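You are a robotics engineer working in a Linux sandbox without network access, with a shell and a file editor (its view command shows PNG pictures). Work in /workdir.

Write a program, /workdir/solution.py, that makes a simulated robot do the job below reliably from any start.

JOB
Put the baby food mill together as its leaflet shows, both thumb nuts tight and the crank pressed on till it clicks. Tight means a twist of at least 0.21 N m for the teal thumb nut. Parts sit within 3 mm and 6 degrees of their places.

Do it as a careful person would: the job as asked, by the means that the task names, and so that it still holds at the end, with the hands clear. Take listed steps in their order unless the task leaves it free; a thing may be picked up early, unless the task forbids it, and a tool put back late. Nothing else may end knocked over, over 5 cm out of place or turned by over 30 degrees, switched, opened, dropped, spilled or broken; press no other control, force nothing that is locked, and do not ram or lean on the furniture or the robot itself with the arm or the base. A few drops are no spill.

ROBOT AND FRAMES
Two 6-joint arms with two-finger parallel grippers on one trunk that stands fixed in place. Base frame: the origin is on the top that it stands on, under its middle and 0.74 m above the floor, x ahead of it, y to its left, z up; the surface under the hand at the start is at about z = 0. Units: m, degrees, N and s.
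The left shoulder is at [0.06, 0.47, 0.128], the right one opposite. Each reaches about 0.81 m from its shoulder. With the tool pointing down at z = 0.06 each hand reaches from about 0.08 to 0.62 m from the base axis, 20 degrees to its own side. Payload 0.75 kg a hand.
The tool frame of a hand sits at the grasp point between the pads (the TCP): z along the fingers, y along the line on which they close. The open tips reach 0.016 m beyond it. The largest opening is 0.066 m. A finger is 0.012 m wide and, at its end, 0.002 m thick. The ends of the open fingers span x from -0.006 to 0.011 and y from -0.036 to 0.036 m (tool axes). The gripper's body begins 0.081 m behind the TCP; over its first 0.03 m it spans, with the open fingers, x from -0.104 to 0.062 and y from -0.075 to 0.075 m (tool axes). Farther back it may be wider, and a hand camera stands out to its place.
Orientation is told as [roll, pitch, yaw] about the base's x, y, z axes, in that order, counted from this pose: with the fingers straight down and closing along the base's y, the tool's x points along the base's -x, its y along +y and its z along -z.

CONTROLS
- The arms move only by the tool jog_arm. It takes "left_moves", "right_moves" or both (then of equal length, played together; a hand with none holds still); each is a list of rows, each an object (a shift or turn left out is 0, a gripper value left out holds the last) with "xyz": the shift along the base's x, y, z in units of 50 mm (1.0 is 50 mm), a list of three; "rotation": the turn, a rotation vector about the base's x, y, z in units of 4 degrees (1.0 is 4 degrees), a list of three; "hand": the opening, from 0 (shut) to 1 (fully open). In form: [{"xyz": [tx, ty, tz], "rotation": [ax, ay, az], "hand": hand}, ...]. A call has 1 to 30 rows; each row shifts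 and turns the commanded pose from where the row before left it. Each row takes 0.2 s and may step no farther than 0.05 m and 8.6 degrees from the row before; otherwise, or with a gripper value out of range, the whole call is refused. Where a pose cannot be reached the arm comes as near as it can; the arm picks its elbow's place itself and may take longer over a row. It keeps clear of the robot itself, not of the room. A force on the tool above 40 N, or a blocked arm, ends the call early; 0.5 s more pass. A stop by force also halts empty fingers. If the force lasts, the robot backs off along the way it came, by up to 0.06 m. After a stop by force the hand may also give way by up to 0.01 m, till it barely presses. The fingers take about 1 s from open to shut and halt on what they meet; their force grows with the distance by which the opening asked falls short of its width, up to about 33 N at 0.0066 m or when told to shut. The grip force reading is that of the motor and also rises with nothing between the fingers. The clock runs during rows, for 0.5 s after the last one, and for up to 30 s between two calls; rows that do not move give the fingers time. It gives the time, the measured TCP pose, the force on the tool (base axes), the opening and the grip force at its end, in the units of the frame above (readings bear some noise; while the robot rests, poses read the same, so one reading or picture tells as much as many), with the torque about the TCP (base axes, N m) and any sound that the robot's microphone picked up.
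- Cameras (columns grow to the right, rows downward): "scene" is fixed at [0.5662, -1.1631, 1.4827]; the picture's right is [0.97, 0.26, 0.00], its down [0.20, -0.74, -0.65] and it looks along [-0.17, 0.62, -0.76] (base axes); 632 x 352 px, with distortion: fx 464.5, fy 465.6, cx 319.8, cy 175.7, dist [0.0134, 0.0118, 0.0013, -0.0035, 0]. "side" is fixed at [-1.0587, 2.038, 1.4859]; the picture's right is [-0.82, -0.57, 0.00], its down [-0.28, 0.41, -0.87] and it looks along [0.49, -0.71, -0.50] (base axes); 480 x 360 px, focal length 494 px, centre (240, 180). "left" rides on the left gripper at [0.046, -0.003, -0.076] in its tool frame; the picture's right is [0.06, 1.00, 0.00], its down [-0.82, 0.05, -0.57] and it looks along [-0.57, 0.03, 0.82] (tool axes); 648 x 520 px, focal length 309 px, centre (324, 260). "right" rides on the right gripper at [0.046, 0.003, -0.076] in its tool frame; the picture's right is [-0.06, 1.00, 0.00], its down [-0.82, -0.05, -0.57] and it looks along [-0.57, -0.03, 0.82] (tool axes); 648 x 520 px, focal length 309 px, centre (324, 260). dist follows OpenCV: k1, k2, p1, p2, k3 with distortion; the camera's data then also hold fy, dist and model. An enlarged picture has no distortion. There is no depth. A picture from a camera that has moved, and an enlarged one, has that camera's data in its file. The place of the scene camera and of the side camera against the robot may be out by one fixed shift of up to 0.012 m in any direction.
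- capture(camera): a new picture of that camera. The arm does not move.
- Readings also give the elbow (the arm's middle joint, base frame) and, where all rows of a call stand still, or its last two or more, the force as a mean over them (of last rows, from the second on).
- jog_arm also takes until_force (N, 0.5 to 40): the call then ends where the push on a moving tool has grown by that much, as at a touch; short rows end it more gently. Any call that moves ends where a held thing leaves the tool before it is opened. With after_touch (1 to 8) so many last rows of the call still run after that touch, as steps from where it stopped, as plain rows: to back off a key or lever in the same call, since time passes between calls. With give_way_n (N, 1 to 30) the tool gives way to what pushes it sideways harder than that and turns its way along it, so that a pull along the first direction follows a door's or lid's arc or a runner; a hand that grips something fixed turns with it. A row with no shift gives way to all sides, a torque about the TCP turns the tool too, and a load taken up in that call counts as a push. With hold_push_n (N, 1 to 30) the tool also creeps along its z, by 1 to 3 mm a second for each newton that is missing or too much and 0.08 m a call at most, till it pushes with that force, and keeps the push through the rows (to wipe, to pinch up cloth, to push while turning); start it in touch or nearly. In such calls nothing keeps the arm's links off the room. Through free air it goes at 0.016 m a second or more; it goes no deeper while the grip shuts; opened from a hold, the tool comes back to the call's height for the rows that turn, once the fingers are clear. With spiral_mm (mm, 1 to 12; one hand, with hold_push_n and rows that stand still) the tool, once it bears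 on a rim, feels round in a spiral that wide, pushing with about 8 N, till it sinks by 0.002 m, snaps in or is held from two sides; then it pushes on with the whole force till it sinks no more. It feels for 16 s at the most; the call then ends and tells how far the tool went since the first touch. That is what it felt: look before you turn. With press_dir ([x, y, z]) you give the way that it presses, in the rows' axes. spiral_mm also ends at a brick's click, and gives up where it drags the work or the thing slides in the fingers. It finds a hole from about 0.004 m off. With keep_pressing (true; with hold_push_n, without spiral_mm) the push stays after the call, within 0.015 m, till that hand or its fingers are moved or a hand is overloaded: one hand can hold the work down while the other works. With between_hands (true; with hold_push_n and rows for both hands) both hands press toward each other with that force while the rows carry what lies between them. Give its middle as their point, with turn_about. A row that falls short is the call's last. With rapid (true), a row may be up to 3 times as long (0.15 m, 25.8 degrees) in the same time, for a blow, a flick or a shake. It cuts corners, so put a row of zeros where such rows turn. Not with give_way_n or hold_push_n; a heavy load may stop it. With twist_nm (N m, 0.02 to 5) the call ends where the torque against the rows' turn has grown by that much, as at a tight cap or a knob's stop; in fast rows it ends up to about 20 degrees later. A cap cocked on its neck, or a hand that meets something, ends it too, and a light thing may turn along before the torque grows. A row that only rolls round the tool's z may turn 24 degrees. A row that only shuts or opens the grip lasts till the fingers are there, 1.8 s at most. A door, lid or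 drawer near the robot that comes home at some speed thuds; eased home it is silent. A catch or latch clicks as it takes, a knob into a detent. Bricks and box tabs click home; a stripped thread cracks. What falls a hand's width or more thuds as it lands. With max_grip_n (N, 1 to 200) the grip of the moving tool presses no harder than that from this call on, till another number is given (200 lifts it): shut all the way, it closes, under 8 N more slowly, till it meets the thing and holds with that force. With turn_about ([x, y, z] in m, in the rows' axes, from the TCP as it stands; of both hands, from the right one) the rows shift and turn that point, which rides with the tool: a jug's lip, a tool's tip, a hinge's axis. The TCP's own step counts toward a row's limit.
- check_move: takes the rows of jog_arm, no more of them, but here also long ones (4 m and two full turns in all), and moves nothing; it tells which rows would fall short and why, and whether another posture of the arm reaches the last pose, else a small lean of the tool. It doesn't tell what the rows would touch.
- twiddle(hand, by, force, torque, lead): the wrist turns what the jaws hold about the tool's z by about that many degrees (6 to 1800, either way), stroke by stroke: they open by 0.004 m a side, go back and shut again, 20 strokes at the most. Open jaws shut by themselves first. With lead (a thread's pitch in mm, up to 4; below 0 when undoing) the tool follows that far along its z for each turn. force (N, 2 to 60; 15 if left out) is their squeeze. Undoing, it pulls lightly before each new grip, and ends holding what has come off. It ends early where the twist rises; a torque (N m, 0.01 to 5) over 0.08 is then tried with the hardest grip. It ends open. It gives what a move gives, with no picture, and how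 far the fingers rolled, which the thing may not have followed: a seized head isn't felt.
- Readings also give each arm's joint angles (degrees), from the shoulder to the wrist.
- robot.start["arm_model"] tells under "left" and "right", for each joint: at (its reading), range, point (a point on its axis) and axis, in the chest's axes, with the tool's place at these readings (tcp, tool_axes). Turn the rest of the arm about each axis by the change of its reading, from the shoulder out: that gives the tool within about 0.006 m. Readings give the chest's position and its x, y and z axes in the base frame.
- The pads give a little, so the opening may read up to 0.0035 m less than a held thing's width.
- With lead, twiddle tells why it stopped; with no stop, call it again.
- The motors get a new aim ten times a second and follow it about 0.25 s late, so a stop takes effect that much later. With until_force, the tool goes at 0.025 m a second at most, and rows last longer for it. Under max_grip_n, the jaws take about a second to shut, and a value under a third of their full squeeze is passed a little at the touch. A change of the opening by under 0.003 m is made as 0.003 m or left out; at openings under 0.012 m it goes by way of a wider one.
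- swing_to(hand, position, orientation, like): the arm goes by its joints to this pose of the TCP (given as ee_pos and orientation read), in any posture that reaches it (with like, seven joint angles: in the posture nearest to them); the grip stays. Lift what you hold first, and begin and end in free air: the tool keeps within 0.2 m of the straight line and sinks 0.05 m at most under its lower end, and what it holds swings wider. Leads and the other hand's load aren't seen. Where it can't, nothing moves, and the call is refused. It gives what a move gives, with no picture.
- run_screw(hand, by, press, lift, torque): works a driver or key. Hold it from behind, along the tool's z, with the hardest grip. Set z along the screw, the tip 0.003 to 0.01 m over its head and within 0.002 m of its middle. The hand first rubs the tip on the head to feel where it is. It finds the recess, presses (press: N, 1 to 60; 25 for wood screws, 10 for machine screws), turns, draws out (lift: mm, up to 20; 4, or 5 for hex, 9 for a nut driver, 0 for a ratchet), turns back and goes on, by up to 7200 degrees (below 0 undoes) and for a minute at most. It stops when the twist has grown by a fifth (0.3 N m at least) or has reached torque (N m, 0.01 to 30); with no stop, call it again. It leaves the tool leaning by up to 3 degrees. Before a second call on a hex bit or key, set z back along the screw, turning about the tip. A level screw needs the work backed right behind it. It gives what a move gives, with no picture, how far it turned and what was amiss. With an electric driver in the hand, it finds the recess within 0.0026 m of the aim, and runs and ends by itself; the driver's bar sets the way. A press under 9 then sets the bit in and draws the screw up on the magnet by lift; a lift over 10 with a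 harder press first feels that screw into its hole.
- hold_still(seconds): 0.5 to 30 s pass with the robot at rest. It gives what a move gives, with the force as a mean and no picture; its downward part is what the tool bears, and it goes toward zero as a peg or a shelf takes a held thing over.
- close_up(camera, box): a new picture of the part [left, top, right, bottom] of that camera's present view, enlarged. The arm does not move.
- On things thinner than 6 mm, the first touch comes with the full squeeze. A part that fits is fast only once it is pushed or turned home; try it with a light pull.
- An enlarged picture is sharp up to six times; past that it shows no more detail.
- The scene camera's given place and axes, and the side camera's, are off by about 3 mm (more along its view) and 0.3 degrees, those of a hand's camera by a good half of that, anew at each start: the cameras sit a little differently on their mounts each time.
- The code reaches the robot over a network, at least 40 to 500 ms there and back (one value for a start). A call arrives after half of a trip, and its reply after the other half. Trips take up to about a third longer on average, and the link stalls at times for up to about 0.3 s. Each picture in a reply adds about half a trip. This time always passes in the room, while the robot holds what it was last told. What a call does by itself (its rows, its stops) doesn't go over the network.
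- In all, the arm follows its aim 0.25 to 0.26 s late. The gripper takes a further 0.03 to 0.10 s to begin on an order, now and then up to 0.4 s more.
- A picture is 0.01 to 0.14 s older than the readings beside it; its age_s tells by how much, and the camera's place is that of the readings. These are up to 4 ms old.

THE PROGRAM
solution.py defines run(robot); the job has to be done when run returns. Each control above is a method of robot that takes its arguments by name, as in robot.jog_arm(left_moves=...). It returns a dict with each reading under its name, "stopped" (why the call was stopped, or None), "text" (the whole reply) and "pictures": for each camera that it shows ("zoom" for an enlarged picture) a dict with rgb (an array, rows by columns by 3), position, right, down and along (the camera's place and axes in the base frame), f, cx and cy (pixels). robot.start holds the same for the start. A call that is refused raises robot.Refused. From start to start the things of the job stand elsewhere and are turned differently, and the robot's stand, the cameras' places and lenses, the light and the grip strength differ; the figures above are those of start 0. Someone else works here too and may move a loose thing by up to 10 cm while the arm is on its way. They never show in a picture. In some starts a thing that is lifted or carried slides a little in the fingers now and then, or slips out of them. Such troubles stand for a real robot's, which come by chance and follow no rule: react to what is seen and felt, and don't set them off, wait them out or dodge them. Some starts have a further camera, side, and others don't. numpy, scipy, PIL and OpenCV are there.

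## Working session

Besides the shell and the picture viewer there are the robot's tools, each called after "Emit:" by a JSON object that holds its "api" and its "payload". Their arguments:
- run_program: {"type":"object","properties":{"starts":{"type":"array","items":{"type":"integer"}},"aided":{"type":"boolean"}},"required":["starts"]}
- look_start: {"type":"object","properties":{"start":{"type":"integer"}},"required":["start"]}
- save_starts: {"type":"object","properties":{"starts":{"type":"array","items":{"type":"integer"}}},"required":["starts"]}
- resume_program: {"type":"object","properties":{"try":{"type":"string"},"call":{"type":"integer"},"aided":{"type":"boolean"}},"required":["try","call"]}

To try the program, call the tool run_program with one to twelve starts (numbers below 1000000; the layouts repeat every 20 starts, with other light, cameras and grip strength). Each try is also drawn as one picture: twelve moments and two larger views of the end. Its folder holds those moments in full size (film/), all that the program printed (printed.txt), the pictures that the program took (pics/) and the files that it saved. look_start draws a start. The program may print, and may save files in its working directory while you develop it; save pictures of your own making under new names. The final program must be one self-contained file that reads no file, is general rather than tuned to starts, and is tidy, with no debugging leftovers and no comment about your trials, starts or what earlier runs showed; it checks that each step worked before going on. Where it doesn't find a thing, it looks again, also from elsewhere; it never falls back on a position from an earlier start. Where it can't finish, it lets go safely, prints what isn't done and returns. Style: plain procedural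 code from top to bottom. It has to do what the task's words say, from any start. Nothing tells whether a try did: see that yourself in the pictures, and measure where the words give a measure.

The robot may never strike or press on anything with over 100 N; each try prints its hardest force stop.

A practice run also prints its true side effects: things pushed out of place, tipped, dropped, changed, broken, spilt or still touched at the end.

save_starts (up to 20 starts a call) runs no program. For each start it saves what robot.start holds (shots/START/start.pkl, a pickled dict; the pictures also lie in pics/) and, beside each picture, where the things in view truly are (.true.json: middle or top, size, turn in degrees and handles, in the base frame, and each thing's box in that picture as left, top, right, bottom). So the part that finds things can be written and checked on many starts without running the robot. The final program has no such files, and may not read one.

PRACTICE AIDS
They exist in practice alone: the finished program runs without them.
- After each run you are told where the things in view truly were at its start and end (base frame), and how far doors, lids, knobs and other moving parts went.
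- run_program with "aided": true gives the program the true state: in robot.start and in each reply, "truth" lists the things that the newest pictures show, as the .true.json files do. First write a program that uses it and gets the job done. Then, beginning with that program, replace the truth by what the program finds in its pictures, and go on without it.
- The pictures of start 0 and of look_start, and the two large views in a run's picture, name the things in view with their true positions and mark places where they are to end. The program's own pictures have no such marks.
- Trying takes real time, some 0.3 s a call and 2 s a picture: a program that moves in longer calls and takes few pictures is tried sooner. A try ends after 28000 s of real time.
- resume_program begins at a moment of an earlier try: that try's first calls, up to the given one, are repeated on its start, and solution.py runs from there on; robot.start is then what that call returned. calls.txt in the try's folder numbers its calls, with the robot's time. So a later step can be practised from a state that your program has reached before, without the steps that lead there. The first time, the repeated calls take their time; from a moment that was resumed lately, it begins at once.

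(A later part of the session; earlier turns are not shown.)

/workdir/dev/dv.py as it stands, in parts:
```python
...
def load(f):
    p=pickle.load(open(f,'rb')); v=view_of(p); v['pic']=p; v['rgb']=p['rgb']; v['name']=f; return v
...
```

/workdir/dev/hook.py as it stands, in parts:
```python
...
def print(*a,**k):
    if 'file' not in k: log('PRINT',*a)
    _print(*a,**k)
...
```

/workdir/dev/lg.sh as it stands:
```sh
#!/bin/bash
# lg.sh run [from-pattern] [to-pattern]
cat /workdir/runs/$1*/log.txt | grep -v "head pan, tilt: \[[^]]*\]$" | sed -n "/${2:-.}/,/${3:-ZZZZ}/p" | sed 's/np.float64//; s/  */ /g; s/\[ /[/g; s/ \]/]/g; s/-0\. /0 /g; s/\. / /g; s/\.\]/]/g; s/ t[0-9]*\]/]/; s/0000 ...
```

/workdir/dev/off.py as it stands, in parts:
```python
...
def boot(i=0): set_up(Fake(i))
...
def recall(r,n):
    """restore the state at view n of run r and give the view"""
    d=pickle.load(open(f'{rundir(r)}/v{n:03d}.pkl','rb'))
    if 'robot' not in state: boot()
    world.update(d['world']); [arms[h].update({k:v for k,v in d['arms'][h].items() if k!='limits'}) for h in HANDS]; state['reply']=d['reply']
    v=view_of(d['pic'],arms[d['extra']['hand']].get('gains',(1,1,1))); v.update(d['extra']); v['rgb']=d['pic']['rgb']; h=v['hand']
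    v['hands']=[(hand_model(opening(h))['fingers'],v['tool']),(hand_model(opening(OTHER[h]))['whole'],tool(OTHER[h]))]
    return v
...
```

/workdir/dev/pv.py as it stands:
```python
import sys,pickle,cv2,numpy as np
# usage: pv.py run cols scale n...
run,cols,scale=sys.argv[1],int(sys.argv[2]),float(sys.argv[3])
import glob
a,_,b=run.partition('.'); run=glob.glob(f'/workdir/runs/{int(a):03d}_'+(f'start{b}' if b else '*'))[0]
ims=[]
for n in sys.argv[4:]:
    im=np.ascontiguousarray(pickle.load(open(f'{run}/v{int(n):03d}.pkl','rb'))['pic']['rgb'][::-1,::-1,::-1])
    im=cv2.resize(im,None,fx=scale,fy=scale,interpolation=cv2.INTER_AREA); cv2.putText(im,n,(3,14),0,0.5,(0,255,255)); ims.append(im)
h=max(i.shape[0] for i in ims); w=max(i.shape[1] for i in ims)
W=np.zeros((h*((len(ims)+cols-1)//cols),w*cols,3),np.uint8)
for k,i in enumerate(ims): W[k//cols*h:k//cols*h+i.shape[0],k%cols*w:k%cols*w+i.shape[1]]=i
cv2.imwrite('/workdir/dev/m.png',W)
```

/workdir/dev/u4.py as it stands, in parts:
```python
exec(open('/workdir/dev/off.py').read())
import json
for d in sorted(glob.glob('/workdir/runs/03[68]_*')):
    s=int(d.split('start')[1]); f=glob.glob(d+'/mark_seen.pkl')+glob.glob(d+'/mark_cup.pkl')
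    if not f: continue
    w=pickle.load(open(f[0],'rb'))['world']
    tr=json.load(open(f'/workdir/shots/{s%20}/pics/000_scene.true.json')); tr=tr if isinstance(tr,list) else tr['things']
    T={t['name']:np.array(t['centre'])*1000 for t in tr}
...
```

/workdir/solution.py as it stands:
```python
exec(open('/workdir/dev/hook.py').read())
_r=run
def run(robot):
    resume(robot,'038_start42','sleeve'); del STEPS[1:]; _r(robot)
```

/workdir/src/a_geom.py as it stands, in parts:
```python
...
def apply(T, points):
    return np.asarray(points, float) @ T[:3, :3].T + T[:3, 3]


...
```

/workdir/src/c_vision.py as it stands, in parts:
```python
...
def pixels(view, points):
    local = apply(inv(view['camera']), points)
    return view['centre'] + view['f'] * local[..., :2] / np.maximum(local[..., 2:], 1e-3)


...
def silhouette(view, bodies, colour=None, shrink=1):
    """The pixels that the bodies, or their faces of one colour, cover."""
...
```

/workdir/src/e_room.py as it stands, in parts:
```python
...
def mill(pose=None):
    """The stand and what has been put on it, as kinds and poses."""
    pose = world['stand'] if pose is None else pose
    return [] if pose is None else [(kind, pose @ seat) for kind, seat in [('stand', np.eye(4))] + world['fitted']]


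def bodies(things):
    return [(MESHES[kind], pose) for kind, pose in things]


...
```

Emit:
{"api": "resume_program", "payload": {"try": "038_start42", "call": 191}}

```text
start 42: the program ran to its end; ended at 482 s after 73 calls; force stops 0; side effects: none; picture: runs/046_start42/film.png
truly, at the start (base frame, m): food mill stand middle [0.245, 0.02, 0.077], turned -90.0 degrees; green catch cup middle [0.22, 0.22, 0.028], turned -90.0 degrees; orange mill hopper middle [0.367, 0.338, 0.033], turned -85.0 degrees; sieve disc middle [0.358, -0.204, 0.013], turned 136.0 degrees; yellow mill paddle middle [0.434, -0.373, 0.038], turned -102.0 degrees; green spacer sleeve middle [0.311, -0.348, 0.017], turned 45.0 degrees; cream mill bridge middle [0.21, -0.235, 0.01], turned -90.0 degrees; teal thumb nut middle [0.073, -0.293, 0.008], turned 34.0 degrees; teal thumb nut middle [0.261, -0.315, 0.012], turned 170.0 degrees; red mill crank middle [0.21, 0.38, 0.017], turned 91.0 degrees; paddle tray middle [0.285, -0.235, 0.01], turned -90.0 degrees; food mill leaflet middle [0.546, 0.174, 0.133], turned -89.0 degrees; hopper tray middle [0.285, 0.275, 0.01], turned -90.0 degrees
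truly, at the end (base frame, m): food mill stand middle [0.245, 0.02, 0.077], turned -90.0 degrees; green catch cup middle [0.245, 0.02, 0.042], turned -93.0 degrees; orange mill hopper middle [0.245, 0.02, 0.101], turned -90.0 degrees; sieve disc middle [0.245, 0.021, 0.088], turned 173.0 degrees; yellow mill paddle middle [0.245, 0.021, 0.121], turned -89.0 degrees; green spacer sleeve middle [0.245, 0.021, 0.115], turned 123.0 degrees; cream mill bridge middle [0.211, -0.236, 0.01], turned -90.0 degrees; teal thumb nut middle [0.073, -0.293, 0.008], turned 34.0 degrees; teal thumb nut middle [0.263, -0.316, 0.012], turned 170.0 degrees; red mill crank middle [0.21, 0.38, 0.017], turned 91.0 degrees; hopper tray middle [0.285, 0.275, 0.01], turned -90.0 degrees; paddle tray middle [0.286, -0.236, 0.01], turned -90.0 degrees; food mill leaflet middle [0.546, 0.174, 0.133], turned -89.0 degrees
The mill is put together.
```

```bash
cd /workdir && bash dev/lg.sh 046 | grep -v register | head -50 | cut -c1-110
```

```text
[c191 v0] MARK sleeve
[c194 v1] inspect sleeve True 0.87 [316 -347 18] up [0 0 1]
[c194 v1] plan_for sleeve direct ('right', 0.8, 'w', 18, 38, 'tilt', 0, [0.0, -0.0, 8.0])
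[c195 v1] grip r 38 -> 37.4 0.0
[c197 v2] sharpen 0.92 [316.3 -347.2 17.5] [0 0 1]
[c198 v2] glide r [0.2 -0.3 -2 0 0.1 -0.1] F [-1 -2 -0]
[c199 v3] sharpen 1.0 [316.2 -347.3 17.6] [0 0 1]
[c202 v3] glide r [-0.4 -0.6 0.2 0 0.1 -0.1] F [0 0 1]
[c203 v3] grip r 0 -> 16.8 33.0
[c204 v3] glide r [-0.7 -0.5 -1.4 0 0.5 -0] F [0 -1 -1]
[c206 v3] glide r [-0.3 -0.5 -1.4 0 0.5 -0] F [0 -1 -1]
[c208 v3] glide r [0.4 -0.6 -1.9 -0.1 0.3 -0.1] F [-2 -1 -2]
[c210 v3] glide r [-0.1 -0.6 -1.5 0 0.3 -0.3] F [-1 -1 -2]
[c212 v3] glide r [-0.2 -0.5 -1.1 0.1 0.3 -0.2] F [0 0 -1]
[c214 v3] glide r [0.6 -0.4 -2 -0.1 0.5 -0.2] F [-2 -1 -1]
[c216 v3] glide r [-0.4 -0.3 -2 0 0.3 0] F [-2 -1 3]
[c218 v3] glide r [0.3 -0.4 -2.5 -0.1 0.6 0.1] F [-1 0 3]
[c220 v3] glide r [0.3 -0.3 -2.5 0.5 0.1 0.6] F [0 0 5]
[c222 v3] glide r [-0.1 0 -2 0.1 -0.1 0.5] F [-1 0 1]
[c224 v3] glide r [-0.6 -0.1 -1.9 0.1 0 0.6] F [4 2 4]
[c226 v3] glide r [-0.1 0.4 -1 0.1 -0.1 0.6] F [0 -1 6]
[c228 v3] glide r [-0.6 0.1 0.3 0.1 -0.2 0.5] F [4 0 2]
[c230 v3] glide r [-0.4 -0.2 0.4 0.1 -0.1 0.2] F [3 1 -0]
[c232 v3] glide r [-0.1 0.2 0 0 -0.3 0.3] F [1 1 0]
[c234 v3] glide r [-1 0.2 0 0 0 0.1] F [2 0 -1]
[c236 v3] glide r [1 -0.2 1.4 0.1 -0.1 -0] F [0 0 -0]
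[c238 v5] load 0.86 slid [-0.1 -0.5 -0.2 0 0 -0] at [368.6 65.5 45.8 -0.3 -0.2 90.5]
[c240 v6] load 0.59 slid [-1.2 0.3 4.5 -0.5 -4 -0.1] at [-0.5 -2.4 174.5 -0.3 5.8 165]
[c244 v9] load 0.72 slid [0.7 1.3 -5.7 0.5 4 0.1] at [0.9 -1 180.5 -0.1 -0.4 165.1]
[c247 v9] glide r [-0.3 -0.6 1.8 0.2 -0.1 -0] F [0 1 -1]
[c249 v11] load 0.91 slid [0.1 -0.4 0.2 0 0 -0] at [-0.7 -0.9 160.6 -0.3 -0.1 165.2]
[c250 v11] glide r [-0.6 -1.5 2.8 0.1 0 0.1] F [1 2 -0]
[c253 v11] glide r [-0.6 -1 1.2 -0.1 0.1 0.1] F [3 6 -0]
[c254 v11] glide r [-0.7 -0.6 1 0 0.1 0.1] F [0 0 -1]
[c255 v11] glide r [-1 -0.8 1.3 -0.1 0.2 0.1] F [1 0 -1]
[c256 v11] glide r [-0.9 -0.6 -1.6 -0.3 0.1 0.1] F [1 1 1]
[c258 v13] load 0.64 slid [-0.1 0 0.3 0 0 -0] at [-0.8 -0.2 103.4 0.2 -0.1 165.1]
[c259 v13] grip r 28 -> 27.599999999999998 0.0
[c260 v13] glide r [-0.6 -1.3 -0.9 -0.4 0.2 -0] F [2 5 1]
[c262 v15] sight_at_mill sleeve 2 0.8 share 0.8 [-1.1 -0.1 103.1 1.3 -0.1 164.5] True
[c262 v15] PRINT The mill is put together.
```

```bash
cd /workdir && cp dev/stub.py solution.py && cat solution.py; du -sh runs; df -h /workdir | tail -1
```

```text
exec(open('/workdir/dev/hook.py').read())
5.9G	runs
/dev/vda        252G  7.4G   74G  10% /
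```

Emit:
{"api": "run_program", "payload": {"starts": [60,62,65,66,68,71,74,75,76,77,78,79]}}

```text
start 60: the program ran to its end; ended at 1003 s after 664 calls; force stops 0; side effects: none; picture: runs/047_start60/film.png
truly, at the start (base frame, m): food mill stand middle [0.295, 0.07, 0.077], turned -90.0 degrees; green catch cup middle [0.27, 0.27, 0.028], turned -90.0 degrees; orange mill hopper middle [0.385, 0.325, 0.033], turned -90.0 degrees; sieve disc middle [0.342, -0.337, 0.009], turned 27.0 degrees; yellow mill paddle middle [0.407, -0.293, 0.042], turned -91.0 degrees; green spacer sleeve middle [0.343, -0.248, 0.016], turned 99.0 degrees; cream mill bridge middle [0.26, -0.185, 0.01], turned -90.0 degrees; teal thumb nut middle [0.33, -0.185, 0.012], turned -90.0 degrees; teal thumb nut middle [0.08, -0.212, 0.008], turned -130.0 degrees; red mill crank middle [0.228, 0.437, 0.017], turned 125.0 degrees; paddle tray middle [0.335, -0.185, 0.01], turned -90.0 degrees; hopper tray middle [0.335, 0.325, 0.01], turned -90.0 degrees; food mill leaflet middle [0.599, 0.223, 0.133], turned -88.0 degrees
truly, at the end (base frame, m): food mill stand middle [0.293, 0.07, 0.077], turned -92.0 degrees; green catch cup middle [0.294, 0.068, 0.042], turned -95.0 degrees; orange mill hopper middle [0.293, 0.069, 0.101], turned -92.0 degrees; sieve disc middle [0.293, 0.069, 0.087], turned 94.0 degrees; yellow mill paddle middle [0.293, 0.069, 0.121], turned -92.0 degrees; green spacer sleeve middle [0.294, 0.069, 0.115], turned 114.0 degrees; cream mill bridge middle [0.293, 0.069, 0.135], turned -92.0 degrees; teal thumb nut middle [0.291, -0.002, 0.149], turned -138.0 degrees; teal thumb nut middle [0.295, 0.142, 0.149], turned -138.0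 degrees; red mill crank middle [0.307, 0.077, 0.167], turned 31.0 degrees; hopper tray middle [0.335, 0.325, 0.01], turned -90.0 degrees; paddle tray middle [0.335, -0.185, 0.01], turned -90.0 degrees; food mill leaflet middle [0.599, 0.223, 0.133], turned -88.0 degrees
Trying again: the right hand was stopped on its way.
The sieve does not sit in its place.
Trying again: the bridge is not where it was.
The mill is put together.

start 62: the program ran to its end; ended at 1021 s after 605 calls; force stops 0; side effects: none; picture: runs/047_start62/film.png
truly, at the start (base frame, m): food mill stand middle [0.245, 0.02, 0.077], turned -90.0 degrees; green catch cup middle [0.22, 0.22, 0.028], turned -90.0 degrees; orange mill hopper middle [0.367, 0.338, 0.033], turned -85.0 degrees; sieve disc middle [0.358, -0.204, 0.013], turned 136.0 degrees; yellow mill paddle middle [0.434, -0.373, 0.038], turned -102.0 degrees; green spacer sleeve middle [0.311, -0.348, 0.017], turned 45.0 degrees; cream mill bridge middle [0.21, -0.235, 0.01], turned -90.0 degrees; teal thumb nut middle [0.073, -0.293, 0.008], turned 34.0 degrees; teal thumb nut middle [0.261, -0.315, 0.012], turned 169.0 degrees; red mill crank middle [0.21, 0.38, 0.017], turned 91.0 degrees; paddle tray middle [0.285, -0.235, 0.01], turned -90.0 degrees; food mill leaflet middle [0.547, 0.174, 0.133], turned -89.0 degrees; hopper tray middle [0.285, 0.275, 0.01], turned -90.0 degrees
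truly, at the end (base frame, m): food mill stand middle [0.245, 0.022, 0.077], turned -90.0 degrees; green catch cup middle [0.245, 0.022, 0.042], turned -90.0 degrees; orange mill hopper middle [0.245, 0.023, 0.1], turned -90.0 degrees; sieve disc middle [0.245, 0.022, 0.087], turned 172.0 degrees; yellow mill paddle middle [0.245, 0.022, 0.121], turned -89.0 degrees; green spacer sleeve middle [0.245, 0.022, 0.115], turned 63.0 degrees; cream mill bridge middle [0.245, 0.022, 0.135], turned -90.0 degrees; teal thumb nut middle [0.244, 0.094, 0.149], turned 45.0 degrees; teal thumb nut middle [0.245, -0.05, 0.149], turned 170.0 degrees; red mill crank middle [0.259, 0.014, 0.167], turned -28.0 degrees; hopper tray middle [0.284, 0.285, 0.01], turned -90.0 degrees; paddle tray middle [0.287, -0.237, 0.01], turned -89.0 degrees; food mill leaflet middle [0.547, 0.174, 0.133], turned -89.0 degrees
The mill is put together.

start 65: the program ran to its end; ended at 838 s after 566 calls; force stops 0; side effects: none; picture: runs/047_start65/film.png
truly, at the start (base frame, m): food mill stand middle [0.295, 0.02, 0.077], turned -90.0 degrees; green catch cup middle [0.27, 0.22, 0.028], turned -90.0 degrees; orange mill hopper middle [0.385, 0.275, 0.033], turned -90.0 degrees; sieve disc middle [0.405, -0.195, 0.013], turned -90.0 degrees; yellow mill paddle middle [0.454, -0.33, 0.042], turned 79.0 degrees; green spacer sleeve middle [0.307, -0.211, 0.016], turned -160.0 degrees; cream mill bridge middle [0.26, -0.251, 0.01], turned -90.0 degrees; teal thumb nut middle [0.33, -0.25, 0.012], turned -90.0 degrees; teal thumb nut middle [0.326, -0.334, 0.012], turned -74.0 degrees; red mill crank middle [0.291, 0.325, 0.014], turned 137.0 degrees; paddle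 tray middle [0.335, -0.25, 0.01], turned -90.0 degrees; hopper tray middle [0.335, 0.275, 0.01], turned -90.0 degrees; food mill leaflet middle [0.587, 0.136, 0.133], turned -92.0 degrees
truly, at the end (base frame, m): food mill stand middle [0.294, 0.019, 0.077], turned -91.0 degrees; green catch cup middle [0.295, 0.019, 0.042], turned -105.0 degrees; orange mill hopper middle [0.295, 0.019, 0.101], turned -91.0 degrees; sieve disc middle [0.295, 0.019, 0.087], turned -57.0 degrees; yellow mill paddle middle [0.295, 0.019, 0.121], turned 89.0 degrees; green spacer sleeve middle [0.295, 0.019, 0.115], turned -133.0 degrees; cream mill bridge middle [0.295, 0.019, 0.135], turned -91.0 degrees; teal thumb nut middle [0.294, -0.053, 0.149], turned -87.0 degrees; teal thumb nut middle [0.295, 0.091, 0.149], turned -78.0 degrees; red mill crank middle [0.311, 0.023, 0.167], turned 14.0 degrees; hopper tray middle [0.335, 0.275, 0.01], turned -90.0 degrees; paddle tray middle [0.335, -0.25, 0.01], turned -90.0 degrees; food mill leaflet middle [0.587, 0.136, 0.133], turned -92.0 degrees
The mill is put together.

start 66: the program ran to its end; ended at 1185 s after 819 calls; force stops 0; side effects: none; picture: runs/047_start66/film.png
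truly, at the start (base frame, m): food mill stand middle [0.295, 0.07, 0.077], turned -90.0 degrees; green catch cup middle [0.27, 0.27, 0.028], turned -90.0 degrees; orange mill hopper middle [0.385, 0.325, 0.033], turned -90.0 degrees; sieve disc middle [0.421, -0.125, 0.013], turned 30.0 degrees; yellow mill paddle middle [0.428, -0.293, 0.042], turned -126.0 degrees; green spacer sleeve middle [0.33, -0.125, 0.016], turned -90.0 degrees; cream mill bridge middle [0.26, -0.185, 0.01], turned -90.0 degrees; teal thumb nut middle [0.33, -0.185, 0.012], turned -90.0 degrees; teal thumb nut middle [0.33, -0.245, 0.012], turned -90.0 degrees; red mill crank middle [0.216, 0.479, 0.01], turned 4.0 degrees; paddle tray middle [0.335, -0.185, 0.01], turned -90.0 degrees; food mill leaflet middle [0.588, 0.181, 0.133], turned -91.0 degrees; hopper tray middle [0.335, 0.325, 0.01], turned -90.0 degrees
truly, at the end (base frame, m): food mill stand middle [0.291, 0.072, 0.077], turned -89.0 degrees; green catch cup middle [0.291, 0.073, 0.042], turned -90.0 degrees; orange mill hopper middle [0.291, 0.073, 0.1], turned -89.0 degrees; sieve disc middle [0.292, 0.072, 0.087], turned 50.0 degrees; yellow mill paddle middle [0.292, 0.072, 0.121], turned -89.0 degrees; green spacer sleeve middle [0.293, 0.073, 0.115], turned -82.0 degrees; cream mill bridge middle [0.292, 0.073, 0.135], turned -89.0 degrees; teal thumb nut middle [0.29, 0.144, 0.149], turned -26.0 degrees; teal thumb nut middle [0.292, 0.0, 0.149], turned -98.0 degrees; red mill crank middle [0.306, 0.08, 0.167], turned 31.0 degrees; hopper tray middle [0.335, 0.325, 0.01], turned -90.0 degrees; paddle tray middle [0.335, -0.185, 0.01], turned -90.0 degrees; food mill leaflet middle [0.588, 0.181, 0.133], turned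 -91.0 degrees
Trying again: the sleeve is not where it was.
Trying again: the bridge does not go into its place.
Trying again: the nut does not go into its place.
Trying again: the nut does not go into its place.
The mill is put together.

start 68: the program ran to its end; ended at 1261 s after 807 calls; force stops 0; side effects: none; picture: runs/047_start68/film.png
truly, at the start (base frame, m): food mill stand middle [0.295, 0.07, 0.077], turned -90.0 degrees; green catch cup middle [0.27, 0.27, 0.028], turned -90.0 degrees; orange mill hopper middle [0.385, 0.325, 0.033], turned -90.0 degrees; sieve disc middle [0.388, -0.128, 0.013], turned -171.0 degrees; yellow mill paddle middle [0.435, -0.216, 0.042], turned 125.0 degrees; green spacer sleeve middle [0.391, -0.328, 0.012], turned -159.0 degrees; cream mill bridge middle [0.26, -0.185, 0.01], turned -90.0 degrees; teal thumb nut middle [0.237, -0.331, 0.008], turned -180.0 degrees; teal thumb nut middle [0.128, -0.195, 0.008], turned 37.0 degrees; red mill crank middle [0.221, 0.449, 0.015], turned -42.0 degrees; paddle tray middle [0.335, -0.185, 0.01], turned -90.0 degrees; hopper tray middle [0.335, 0.325, 0.01], turned -90.0 degrees; food mill leaflet middle [0.59, 0.242, 0.133], turned -94.0 degrees
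truly, at the end (base frame, m): food mill stand middle [0.294, 0.072, 0.077], turned -90.0 degrees; green catch cup middle [0.295, 0.071, 0.042], turned -90.0 degrees; orange mill hopper middle [0.295, 0.073, 0.1], turned -91.0 degrees; sieve disc middle [0.295, 0.073, 0.087], turned -156.0 degrees; yellow mill paddle middle [0.295, 0.073, 0.121], turned 90.0 degrees; green spacer sleeve middle [0.295, 0.073, 0.115], turned -115.0 degrees; cream mill bridge middle [0.295, 0.073, 0.135], turned -90.0 degrees; teal thumb nut middle [0.295, 0.144, 0.149], turned -140.0 degrees; teal thumb nut middle [0.294, 0.0, 0.149], turned -97.0 degrees; red mill crank middle [0.31, 0.069, 0.167], turned -14.0 degrees; hopper tray middle [0.335, 0.325, 0.01], turned -90.0 degrees; paddle tray middle [0.335, -0.185, 0.01], turned -90.0 degrees; food mill leaflet middle [0.59, 0.242, 0.133], turned -94.0 degrees
Trying again: the bridge does not go into its place.
While clearing the hands: the right hand finds no free way.
Trying again: the nut does not go into its place.
Trying again: the nut does not go into its place.
The mill is put together.

start 71: the program ran to its end; ended at 959 s after 579 calls; force stops 0; side effects: none; picture: runs/047_start71/film.png
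truly, at the start (base frame, m): food mill stand middle [0.295, 0.02, 0.077], turned -90.0 degrees; green catch cup middle [0.27, 0.22, 0.028], turned -90.0 degrees; orange mill hopper middle [0.385, 0.275, 0.033], turned -90.0 degrees; sieve disc middle [0.405, -0.18, 0.013], turned -90.0 degrees; yellow mill paddle middle [0.343, -0.385, 0.038], turned 16.0 degrees; green spacer sleeve middle [0.445, -0.262, 0.016], turned -113.0 degrees; cream mill bridge middle [0.26, -0.235, 0.01], turned -90.0 degrees; teal thumb nut middle [0.33, -0.235, 0.012], turned -90.0 degrees; teal thumb nut middle [0.097, -0.241, 0.008], turned -92.0 degrees; red mill crank middle [0.272, 0.434, 0.01], turned 20.0 degrees; paddle tray middle [0.335, -0.235, 0.01], turned -90.0 degrees; hopper tray middle [0.335, 0.275, 0.01], turned -90.0 degrees; food mill leaflet middle [0.592, 0.145, 0.133], turned -87.0 degrees
truly, at the end (base frame, m): food mill stand middle [0.294, 0.021, 0.077], turned -91.0 degrees; green catch cup middle [0.294, 0.02, 0.042], turned -91.0 degrees; orange mill hopper middle [0.294, 0.021, 0.1], turned -91.0 degrees; sieve disc middle [0.294, 0.021, 0.087], turned -45.0 degrees; yellow mill paddle middle [0.294, 0.021, 0.121], turned 89.0 degrees; green spacer sleeve middle [0.294, 0.021, 0.115], turned -70.0 degrees; cream mill bridge middle [0.294, 0.021, 0.135], turned -91.0 degrees; teal thumb nut middle [0.293, -0.051, 0.149], turned -115.0 degrees; teal thumb nut middle [0.294, 0.093, 0.149], turned -81.0 degrees; red mill crank middle [0.308, 0.013, 0.167], turned -29.0 degrees; hopper tray middle [0.335, 0.275, 0.01], turned -90.0 degrees; paddle tray middle [0.335, -0.235, 0.01], turned -90.0 degrees; food mill leaflet middle [0.592, 0.145, 0.133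], turned -87.0 degrees
The mill is put together.

start 74: the program ran to its end; ended at 977 s after 642 calls; force stops 0; side effects: none; picture: runs/047_start74/film.png
truly, at the start (base frame, m): food mill stand middle [0.295, 0.07, 0.077], turned -90.0 degrees; green catch cup middle [0.27, 0.27, 0.028], turned -90.0 degrees; orange mill hopper middle [0.385, 0.325, 0.033], turned -90.0 degrees; sieve disc middle [0.405, -0.13, 0.013], turned -90.0 degrees; yellow mill paddle middle [0.357, -0.31, 0.038], turned 166.0 degrees; green spacer sleeve middle [0.418, -0.204, 0.016], turned 70.0 degrees; cream mill bridge middle [0.26, -0.185, 0.01], turned -90.0 degrees; teal thumb nut middle [0.093, -0.186, 0.008], turned -118.0 degrees; teal thumb nut middle [0.33, -0.245, 0.012], turned -90.0 degrees; red mill crank middle [0.283, 0.353, 0.014], turned 59.0 degrees; paddle tray middle [0.335, -0.185, 0.01], turned -90.0 degrees; food mill leaflet middle [0.598, 0.193, 0.133], turned -91.0 degrees; hopper tray middle [0.335, 0.325, 0.01], turned -90.0 degrees
truly, at the end (base frame, m): food mill stand middle [0.294, 0.069, 0.077], turned -91.0 degrees; green catch cup middle [0.295, 0.068, 0.042], turned -92.0 degrees; orange mill hopper middle [0.294, 0.069, 0.1], turned -91.0 degrees; sieve disc middle [0.293, 0.068, 0.087], turned -95.0 degrees; yellow mill paddle middle [0.294, 0.068, 0.121], turned 97.0 degrees; green spacer sleeve middle [0.294, 0.069, 0.115], turned -153.0 degrees; cream mill bridge middle [0.294, 0.069, 0.135], turned -91.0 degrees; teal thumb nut middle [0.296, 0.141, 0.149], turned -138.0 degrees; teal thumb nut middle [0.293, -0.003, 0.149], turned -44.0 degrees; red mill crank middle [0.305, 0.058, 0.167],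 turned -44.0 degrees; hopper tray middle [0.335, 0.325, 0.01], turned -90.0 degrees; paddle tray middle [0.335, -0.185, 0.01], turned -90.0 degrees; food mill leaflet middle [0.598, 0.193, 0.133], turned -91.0 degrees
Trying again: the left hand was stopped on its way.
The crank does not sit in its place.
The mill is put together.

start 75: the program ran to its end; ended at 1337 s after 914 calls; force stops 0; side effects: none; picture: runs/047_start75/film.png
truly, at the start (base frame, m): food mill stand middle [0.245, 0.02, 0.077], turned -90.0 degrees; green catch cup middle [0.22, 0.22, 0.028], turned -90.0 degrees; orange mill hopper middle [0.364, 0.272, 0.033], turned -84.0 degrees; sieve disc middle [0.317, -0.384, 0.009], turned 75.0 degrees; yellow mill paddle middle [0.353, -0.182, 0.042], turned -8.0 degrees; green spacer sleeve middle [0.402, -0.28, 0.016], turned 117.0 degrees; cream mill bridge middle [0.21, -0.235, 0.01], turned -90.0 degrees; teal thumb nut middle [0.28, -0.235, 0.012], turned -90.0 degrees; teal thumb nut middle [0.056, -0.226, 0.008], turned -27.0 degrees; red mill crank middle [0.18, 0.313, 0.017], turned 152.0 degrees; food mill leaflet middle [0.537, 0.148, 0.133], turned -89.0 degrees; paddle tray middle [0.285, -0.235, 0.01], turned -90.0 degrees; hopper tray middle [0.285, 0.275, 0.01], turned -90.0 degrees
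truly, at the end (base frame, m): food mill stand middle [0.247, 0.019, 0.077], turned -93.0 degrees; green catch cup middle [0.247, 0.019, 0.042], turned -93.0 degrees; orange mill hopper middle [0.248, 0.018, 0.1], turned -93.0 degrees; sieve disc middle [0.248, 0.017, 0.087], turned 118.0 degrees; yellow mill paddle middle [0.248, 0.018, 0.121], turned 87.0 degrees; green spacer sleeve middle [0.248, 0.017, 0.115], turned -176.0 degrees; cream mill bridge middle [0.248, 0.018, 0.135], turned -93.0 degrees; teal thumb nut middle [0.243, -0.053, 0.149], turned -97.0 degrees; teal thumb nut middle [0.251, 0.09, 0.149], turned -11.0 degrees; red mill crank middle [0.256, 0.004, 0.167], turned -60.0 degrees; hopper tray middle [0.285, 0.275, 0.01], turned -90.0 degrees; paddle tray middle [0.285, -0.235, 0.01], turned -90.0 degrees; food mill leaflet middle [0.537, 0.148, 0.133], turned -89.0 degrees
Trying again: the sieve is nowhere to be seen.
Trying again: the sieve is nowhere to be seen.
The mill is put together.

start 76: the program ran to its end; ended at 2132 s after 1009 calls; force stops 0; side effects: none; picture: runs/047_start76/film.png
truly, at the start (base frame, m): food mill stand middle [0.295, 0.07, 0.077], turned -90.0 degrees; green catch cup middle [0.27, 0.27, 0.028], turned -90.0 degrees; orange mill hopper middle [0.385, 0.325, 0.033], turned -90.0 degrees; sieve disc middle [0.405, -0.13, 0.013], turned -90.0 degrees; yellow mill paddle middle [0.451, -0.221, 0.042], turned 98.0 degrees; green spacer sleeve middle [0.483, -0.16, 0.012], turned -103.0 degrees; cream mill bridge middle [0.26, -0.185, 0.01], turned -90.0 degrees; teal thumb nut middle [0.317, -0.177, 0.012], turned 100.0 degrees; teal thumb nut middle [0.33, -0.245, 0.012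], turned -90.0 degrees; red mill crank middle [0.218, 0.459, 0.01], turned 27.0 degrees; paddle tray middle [0.335, -0.185, 0.01], turned -90.0 degrees; food mill leaflet middle [0.598, 0.197, 0.133], turned -94.0 degrees; hopper tray middle [0.335, 0.325, 0.01], turned -90.0 degrees
truly, at the end (base frame, m): food mill stand middle [0.299, 0.07, 0.077], turned -90.0 degrees; green catch cup middle [0.298, 0.07, 0.042], turned -91.0 degrees; orange mill hopper middle [0.299, 0.07, 0.101], turned -90.0 degrees; sieve disc middle [0.299, 0.069, 0.087], turned -94.0 degrees; yellow mill paddle middle [0.3, 0.069, 0.121], turned 90.0 degrees; green spacer sleeve middle [0.3, 0.069, 0.115], turned -39.0 degrees; cream mill bridge middle [0.299, 0.07, 0.135], turned -90.0 degrees; teal thumb nut middle [0.298, -0.002, 0.149], turned 65.0 degrees; teal thumb nut middle [0.299, 0.142, 0.149], turned -48.0 degrees; red mill crank middle [0.218, 0.459, 0.01], turned 27.0 degrees; hopper tray middle [0.335, 0.325, 0.01], turned -90.0 degrees; paddle tray middle [0.335, -0.185, 0.01], turned -90.0 degrees; food mill leaflet middle [0.598, 0.197, 0.133], turned -94.0 degrees
Trying again: the crank is nowhere to be seen.
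Trying again: the crank is nowhere to be seen.
Trying again: the crank is nowhere to be seen.
Trying again: the crank is nowhere to be seen.
Trying again: the crank is nowhere to be seen.
Trying again: the crank is nowhere to be seen.
Trying again: the crank is nowhere to be seen.
Trying again: the crank is nowhere to be seen.
Trying again: the crank is nowhere to be seen.
Giving up: the crank could not be put in its place. Not done: crank.

start 77: the program ran to its end; ended at 1347 s after 692 calls; force stops 0; side effects: none; picture: runs/047_start77/film.png
truly, at the start (base frame, m): food mill stand middle [0.295, 0.07, 0.077], turned -90.0 degrees; green catch cup middle [0.27, 0.27, 0.028], turned -90.0 degrees; orange mill hopper middle [0.385, 0.325, 0.033], turned -90.0 degrees; sieve disc middle [0.429, -0.16, 0.013], turned 76.0 degrees; yellow mill paddle middle [0.497, -0.353, 0.007], turned 32.0 degrees; green spacer sleeve middle [0.386, -0.224, 0.016], turned -92.0 degrees; cream mill bridge middle [0.294, -0.276, 0.01], turned 176.0 degrees; teal thumb nut middle [0.33, -0.185, 0.012], turned -90.0 degrees; teal thumb nut middle [0.307, -0.333, 0.008], turned -63.0 degrees; red mill crank middle [0.27, 0.379, 0.027], turned -90.0 degrees; paddle tray middle [0.335, -0.185, 0.01], turned -90.0 degrees; food mill leaflet middle [0.578, 0.216, 0.133], turned -90.0 degrees; hopper tray middle [0.335, 0.325, 0.01], turned -90.0 degrees
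truly, at the end (base frame, m): food mill stand middle [0.295, 0.07, 0.077], turned -90.0 degrees; green catch cup middle [0.296, 0.069, 0.042], turned -90.0 degrees; orange mill hopper middle [0.295, 0.07, 0.101], turned -90.0 degrees; sieve disc middle [0.295, 0.069, 0.088], turned 79.0 degrees; yellow mill paddle middle [0.497, -0.353, 0.007], turned 32.0 degrees; green spacer sleeve middle [0.386, -0.224, 0.016], turned -92.0 degrees; cream mill bridge middle [0.294, -0.276, 0.01], turned 176.0 degrees; teal thumb nut middle [0.33, -0.185, 0.012], turned -90.0 degrees; teal thumb nut middle [0.307, -0.333, 0.008], turned -63.0 degrees; red mill crank middle [0.27, 0.379, 0.027], turned -90.0 degrees; hopper tray middle [0.335, 0.325, 0.01], turned -90.0 degrees; paddle tray middle [0.335, -0.185, 0.01], turned -90.0 degrees; food mill leaflet middle [0.578, 0.216, 0.133], turned -90.0 degrees
Trying again: the sieve is not where it was.
Trying again: the paddle is not where it was.
Trying again: the paddle is nowhere to be seen.
Trying again: the paddle is nowhere to be seen.
Trying again: the paddle is nowhere to be seen.
Trying again: the paddle is nowhere to be seen.
Trying again: the paddle is nowhere to be seen.
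Trying again: the paddle is nowhere to be seen.
Trying again: the paddle is nowhere to be seen.
Trying again: the paddle is nowhere to be seen.
Giving up: the paddle could not be put in its place. Not done: paddle, sleeve, bridge, nut, nut, crank.

start 78: the program ran to its end; ended at 1062 s after 610 calls; force stops 0; side effects: none; picture: runs/047_start78/film.png
truly, at the start (base frame, m): food mill stand middle [0.245, 0.02, 0.077], turned -90.0 degrees; green catch cup middle [0.22, 0.22, 0.028], turned -90.0 degrees; orange mill hopper middle [0.335, 0.275, 0.033], turned -90.0 degrees; sieve disc middle [0.394, -0.389, 0.009], turned -19.0 degrees; yellow mill paddle middle [0.4, -0.297, 0.042], turned 66.0 degrees; green spacer sleeve middle [0.289, -0.312, 0.016], turned 104.0 degrees; cream mill bridge middle [0.21, -0.235, 0.01], turned -90.0 degrees; teal thumb nut middle [0.276, -0.388, 0.008], turned 9.0 degrees; teal thumb nut middle [0.101, -0.252, 0.008], turned 25.0 degrees; red mill crank middle [0.212, 0.312, 0.014], turned 158.0 degrees; food mill leaflet middle [0.55, 0.207, 0.133], turned -93.0 degrees; paddle tray middle [0.285, -0.235, 0.01], turned -90.0 degrees; hopper tray middle [0.285, 0.275, 0.01], turned -90.0 degrees
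truly, at the end (base frame, m): food mill stand middle [0.245, 0.021, 0.077], turned -90.0 degrees; green catch cup middle [0.245, 0.02, 0.042], turned -90.0 degrees; orange mill hopper middle [0.245, 0.021, 0.1], turned -91.0 degrees; sieve disc middle [0.245, 0.02, 0.087], turned 42.0 degrees; yellow mill paddle middle [0.245, 0.02, 0.121], turned 90.0 degrees; green spacer sleeve middle [0.245, 0.021, 0.115], turned 145.0 degrees; cream mill bridge middle [0.245, 0.021, 0.135], turned -90.0 degrees; teal thumb nut middle [0.245, 0.093, 0.149], turned 130.0 degrees; teal thumb nut middle [0.245, -0.051, 0.149], turned -8.0 degrees; red mill crank middle [0.234, 0.01, 0.167], turned -136.0 degrees; hopper tray middle [0.285, 0.275, 0.01], turned -90.0 degrees; paddle tray middle [0.285, -0.235, 0.01], turned -90.0 degrees; food mill leaflet middle [0.55, 0.207, 0.133], turned -93.0 degrees
The mill is put together.

start 79: the program ran to its end; ended at 959 s after 613 calls; force stops 0; side effects: none; picture: runs/047_start79/film.png
truly, at the start (base frame, m): food mill stand middle [0.295, 0.07, 0.077], turned -90.0 degrees; green catch cup middle [0.27, 0.27, 0.028], turned -90.0 degrees; orange mill hopper middle [0.385, 0.325, 0.033], turned -90.0 degrees; sieve disc middle [0.405, -0.13, 0.013], turned -90.0 degrees; yellow mill paddle middle [0.391, -0.263, 0.042], turned 162.0 degrees; green spacer sleeve middle [0.383, -0.334, 0.012], turned 140.0 degrees; cream mill bridge middle [0.26, -0.185, 0.01], turned -90.0 degrees; teal thumb nut middle [0.33, -0.185, 0.012], turned -90.0 degrees; teal thumb nut middle [0.332, -0.335, 0.008], turned -99.0 degrees; red mill crank middle [0.295, 0.476, 0.01], turned -4.0 degrees; paddle tray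 middle [0.335, -0.185, 0.01], turned -90.0 degrees; food mill leaflet middle [0.594, 0.204, 0.133], turned -86.0 degrees; hopper tray middle [0.335, 0.325, 0.01], turned -90.0 degrees
truly, at the end (base frame, m): food mill stand middle [0.295, 0.07, 0.077], turned -90.0 degrees; green catch cup middle [0.296, 0.07, 0.042], turned -88.0 degrees; orange mill hopper middle [0.295, 0.07, 0.1], turned -90.0 degrees; sieve disc middle [0.296, 0.069, 0.087], turned -95.0 degrees; yellow mill paddle middle [0.296, 0.069, 0.121], turned 90.0 degrees; green spacer sleeve middle [0.296, 0.069, 0.115], turned 173.0 degrees; cream mill bridge middle [0.296, 0.07, 0.135], turned -90.0 degrees; teal thumb nut middle [0.295, -0.002, 0.149], turned -82.0 degrees; teal thumb nut middle [0.296, 0.142, 0.149], turned -54.0 degrees; red mill crank middle [0.306, 0.058, 0.167], turned -49.0 degrees; hopper tray middle [0.335, 0.325, 0.01], turned -90.0 degrees; paddle tray middle [0.335, -0.185, 0.01], turned -90.0 degrees; food mill leaflet middle [0.594, 0.204, 0.133], turned -86.0 degrees
The mill is put together.
```

```bash
cd /workdir; for s in 76:crank 77:paddle 75:sieve; do echo == $s; bash dev/lg.sh 047_start${s%:*} "MARK ${s#*:}" | grep -E "inspect|sharpen|plan_for|PRINT" | head -7 | cut -c1-120; done; python - <<'E'
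import pickle,numpy as np
for s in (76,77,75):
    d=pickle.load(open(f'/workdir/runs/047_start{s}/mark_cup.pkl','rb'))
    print(s,[(t['kind'],(t['pose'][:3,3]*1000).round().astype(int).tolist(),round(float(t['score']),2)) for t in d['world']['loose']])
E
```

```text
== 76:crank
[c550 v167] inspect crank False 0.8 [213 460 8] up [-0.16 0.99 -0.04]
[c556 v169] inspect crank False 0.77 [213 460 10] up [-0.14 0.99 -0.03]
[c572 v175] inspect crank False 0.73 [214 459 8] up [-0.11 0.99 -0.05]
[c578 v177] inspect crank False 0.78 [213 460 7] up [-0.16 0.99 -0.02]
[c592 v182] inspect crank False 0.81 [213 459 11] up [-0.14 0.99 0.04]
[c595 v183] inspect crank False 0.81 [213 459 11] up [-0.14 0.99 -0.08]
[c600 v185] PRINT Trying again: the crank is nowhere to be seen.
== 77:paddle
[c166 v69] inspect paddle True 0.59 [493 -351 5] up [0.14 -0.98 -0.11]
[c166 v69] plan_for paddle DETOUR ('right', 10.2, 'w', 8, 28, 'tilt', 65, [-0.2, 1.3, 33.4])
[c169 v70] !! sharpen the paddle is not where it was
[c169 v70] PRINT Trying again: the paddle is not where it was.
[c176 v74] inspect paddle False 0.59 [493 -351 5] up [0.14 -0.98 -0.11]
[c179 v76] inspect paddle False 0.27 [459 -338 41] up [0.02 0.1 0.99]
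[c182 v78] inspect paddle False 0.26 [463 -349 34] up [-0.01 -0.55 0.84]
== 75:sieve
[c119 v50] inspect sieve False 0.4 [299 -382 13] up [-0.54 0.03 -0.84]
[c122 v52] inspect sieve False 0.5 [319 -387 7] up [-0.02 0 1]
[c125 v54] inspect sieve False 0.42 [303 -386 12] up [-0.5 -0.01 -0.86]
[c128 v56] inspect sieve False 0.4 [303 -384 11] up [-0.49 -0.01 -0.87]
[c131 v58] inspect sieve False 0.41 [303 -384 10] up [-0.49 -0.01 -0.87]
[c134 v60] inspect sieve False 0.36 [305 -384 12] up [-0.49 -0.03 -0.87]
[c137 v62] inspect sieve False 0.38 [304 -384 10] up [-0.5 0.01 -0.87]
76 [('cup', [265, 269, 6], 0.81), ('crank', [189, 473, 11], 0.8), ('hopper', [380, 325, 6], 0.92), ('bridge', [257, -186, 5], 0.87), ('sieve', [401, -129, 2], 0.95), ('paddle', [447, -221, 3], 0.77), ('sleeve', [478, -160, 2], 0.82), ('nut', [326, -244, 6], 0.84), ('nut', [313, -177, 2], 0.87)]
77 [('cup', [266, 272, 5], 0.88), ('crank', [266, 398, 0], 0.92), ('hopper', [381, 327, 5], 0.94), ('paddle', [449, -342, 38], 0.32), ('bridge', [291, -275, 4], 0.89), ('sieve', [426, -159, 1], 0.97), ('paddle', [459, -334, 3], 0.27), ('sleeve', [382, -223, 4], 0.76), ('nut', [326, -183, 2], 0.82), ('nut', [304, -332, 2], 0.93)]
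75 [('cup', [228, 218, 5], 0.94), ('crank', [192, 284, 15], 0.8), ('hopper', [373, 269, 6], 0.94), ('nut', [61, -225, -1], 0.89), ('bridge', [215, -237, 4], 0.95), ('nut', [285, -237, 4], 0.8), ('sieve', [301, -386, 20], 0.4), ('paddle', [358, -186, 1], 0.85), ('sleeve', [407, -285, 2], 0.86)]
```

```bash
cd /workdir && python dev/pv.py 47.77 4 0.45 68 69 70 73 74 75 76 77 && cp dev/m.png dev/m2.png && python dev/pv.py 47.75 4 0.45 49 50 51 52 && python - <<'E'
import cv2,numpy as np
cv2.imwrite('dev/m.png',np.vstack([cv2.imread('dev/m2.png'),cv2.imread('dev/m.png')]))
E
```

```text
(no output)
```

View /workdir/dev/m.png

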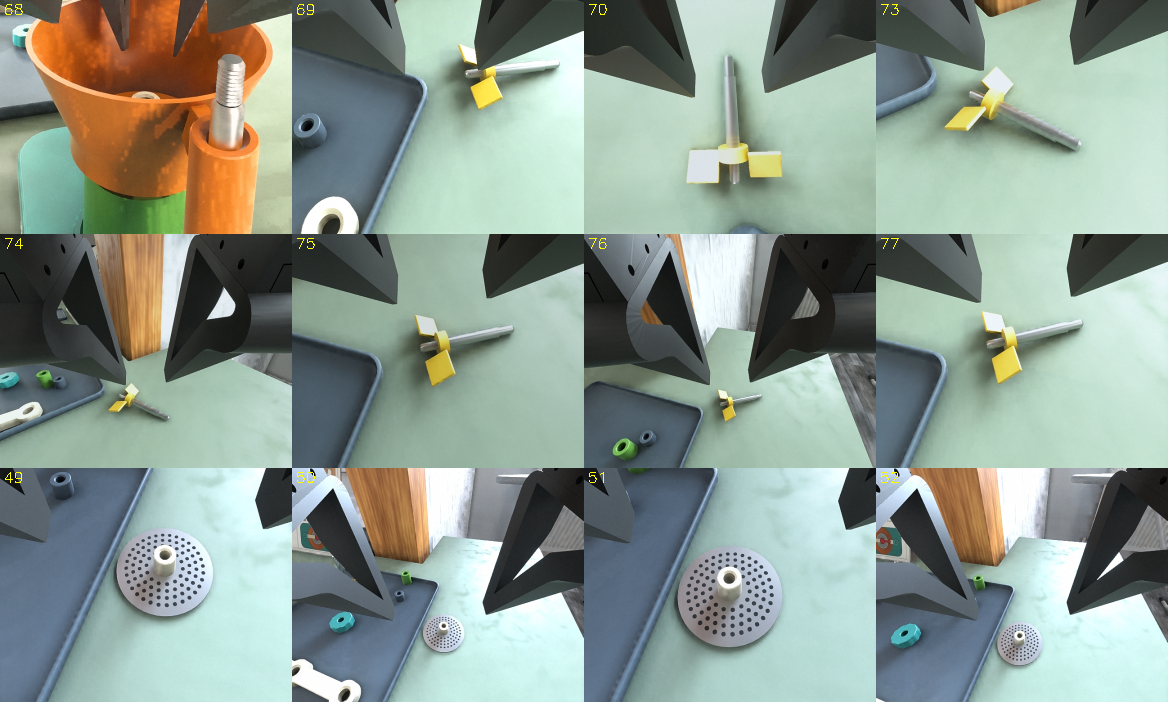

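```bash
cd /workdir && cat > dev/u5.py <<'E'
exec(open('/workdir/dev/off.py').read())
import json
boot(); rows=[]
for d in sorted(glob.glob('/workdir/runs/03[68]_*')+glob.glob('/workdir/runs/047_*')):
    s=int(d.split('start')[1]); r=f"{int(os.path.basename(d)[:3])}.{s}"
    f=glob.glob(d+'/mark_seen.pkl')+glob.glob(d+'/mark_cup.pkl'); w0=pickle.load(open(f[0],'rb'))['world']
    tr=json.load(open(f'/workdir/shots/{s%20}/pics/000_scene.true.json')); tr=tr if isinstance(tr,list) else tr['things']
    T={t['name']:np.array(t['centre']) for t in tr}; off=(w0['stand'][:3,3]-T['food mill stand'])*(1,1,0)
    if 'sieve disc' not in T or 'paddle tray' not in T: continue
    sv=T['sieve disc']+off-(0,0,0.006); ty=T['paddle tray']+off
    for p in sorted(glob.glob(d+'/v*.pkl'))[14:60]:
        dd=pickle.load(open(p,'rb'))
        if dd['extra']['hand']!='right' or len(dd['world']['fitted'])>2 or dd['arms']['right']['held']: continue
        v=recall(r,dd['extra']['n']); g=arms['right']['gains']
        a=np.linspace(0,6.28,40)[:,None]; ring=np.vstack([sv+q*np.c_[np.cos(a),np.sin(a),0*a] for q in (0.015,0.02,0.025)])
        G=np.mgrid[-0.25:0.25:0.01,-0.25:0.25:0.01,0:1].reshape(3,-1).T
        ins=np.all(np.abs(G[:,:2])<(0.115,0.10),1); outs=np.any(np.abs(G[:,:2])>(0.145,0.13),1)
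        hid=cv2.dilate(silhouette(v,v['hands']+bodies(mill())),np.ones((15,15))); res=[]
        for P in (ring,G[ins]+ty*(1,1,0.4),G[outs]+ty*(1,1,0)):
            P=P[(apply(inv(v['camera']),P)[:,2]>0.05)&(P[:,0]<0.5)]
            u=pixels(v,P).round().astype(int); u=u[np.all((u>=0)&(u<v['size']),1)]; u=u[hid[u[:,1],u[:,0]]==0]
            res.append(np.median(v['raw'][u[:,1],u[:,0]],0)*g if len(u)>25 else np.full(3,np.nan))
            if P is not None and len(res)==1: st=v['maps'][COLOURS.index('steel')][u[:,1],u[:,0]].mean() if len(u)>25 else np.nan
        if np.isfinite(res[0][0]): rows.append((r,dd['extra']['n'],*res,st))
pickle.dump(rows,open('/workdir/dev/col.pkl','wb')); print(len(rows))
im=np.full((450,1200,3),255,np.uint8)
for r,n,*cs,st in rows:
    for c,col in zip(cs,((0,0,255),(255,0,0),(0,160,0))):
        if np.isfinite(c[0]):
            x=np.log(c[2]/c[0]); y=np.log(c[1]/np.sqrt(c[0]*c[2]))
            cv2.circle(im,(int(150+x*600),int(300-y*1000)),2,col,-1); cv2.circle(im,(int(750+x*600),int(440-c.max()*420)),2,col,-1)
for x in (0,.2,.4,.6): cv2.line(im,(int(150+x*600),0),(int(150+x*600),450),(200,)*3); cv2.line(im,(int(750+x*600),0),(int(750+x*600),450),(200,)*3)
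for y in (0,.1,.2): cv2.line(im,(0,int(300-y*1000)),(600,int(300-y*1000)),(200,)*3)
for y in (.2,.4,.6,.8): cv2.line(im,(600,int(440-y*420)),(1200,int(440-y*420)),(200,)*3)
cv2.imwrite('/workdir/dev/m.png',im)
E
timeout 550 python dev/u5.py
```

```text
150
```

View /workdir/dev/m.png

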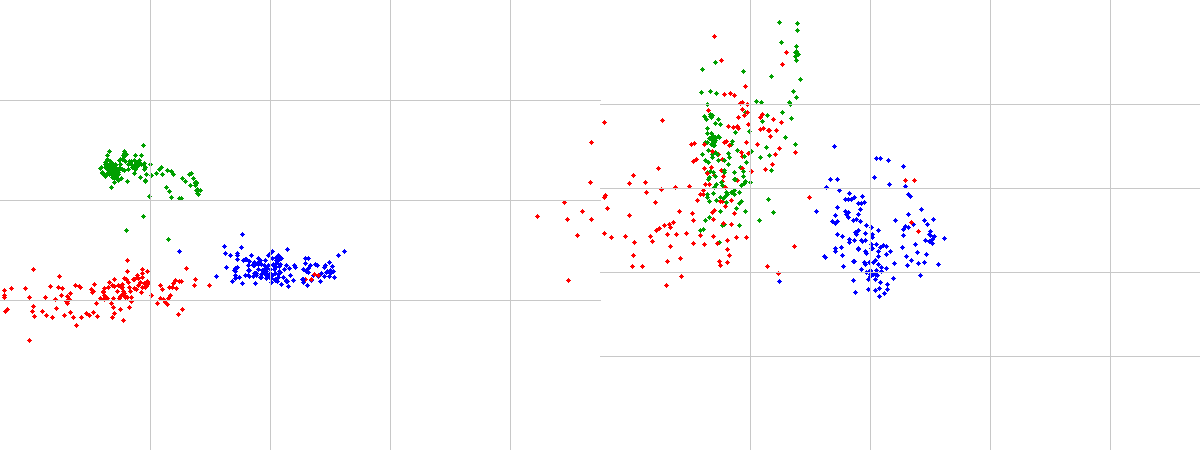

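```bash
cd /workdir && python - <<'E'
import pickle,numpy as np
rows=pickle.load(open('dev/col.pkl','rb'))
B=lambda c:np.log((c[2]+.02)/(c[0]+.02)); G=lambda c:np.log((c[1]+.02)/np.sqrt((c[0]+.02)*(c[2]+.02)))
ok=[r for r in rows if np.isfinite(r[4][0]) and G(r[4])>0.08]
p=lambda x:np.nanpercentile(x,[0,2,5,25,50,75,90,95,98,100]).round(3)
print(len(ok)); print('sieve',p([B(r[2])-B(r[4]) for r in ok])); print('tray',p([B(r[3])-B(r[4]) for r in ok])); print('table',p([B(r[4]) for r in ok]))
print('G sieve',p([G(r[2]) for r in rows])); print('G tray',p([G(r[3]) for r in rows])); print('G table',p([G(r[4]) for r in ok]))
print('steel map',p([r[5] for r in rows])); print([(r[0],r[1],round(float(r[5]),2)) for r in rows if r[5]<0.6])
E
```

```text
141
sieve [-0.306 -0.231 -0.208 -0.104 -0.031  0.02   0.043  0.057  0.309  0.334]
tray [0.1   0.183 0.186 0.205 0.219 0.234 0.255 0.286 0.315 0.344]
table [-0.078 -0.076 -0.072 -0.06  -0.041 -0.006  0.067  0.075  0.078  0.083]
G sieve [-0.039 -0.017 -0.016 -0.001  0.008  0.014  0.02   0.024  0.029  0.038]
G tray [0.013 0.015 0.017 0.023 0.029 0.035 0.042 0.045 0.048 0.063]
G table [0.082 0.1   0.106 0.119 0.125 0.131 0.134 0.139 0.141 0.149]
steel map [0.    0.    0.304 0.864 0.967 1.    1.    1.    1.    1.   ]
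[('47.60', 19, 0.07), ('47.60', 20, 0.12), ('47.75', 19, 0.11), ('47.75', 20, 0.22), ('47.75', 49, 0.4), ('47.75', 50, 0.49), ('47.75', 51, 0.47), ('47.75', 52, 0.48), ('47.75', 53, 0.51), ('47.75', 54, 0.44), ('47.75', 55, 0.43), ('47.75', 56, 0.45), ('47.75', 57, 0.41), ('47.75', 58, 0.45), ('47.75', 59, 0.5), ('47.75', 60, 0.41), ('47.77', 52, 0.0), ('47.77', 53, 0.0), ('47.77', 54, 0.0), ('47.77', 55, 0.0), ('47.78', 19, 0.5)]
```

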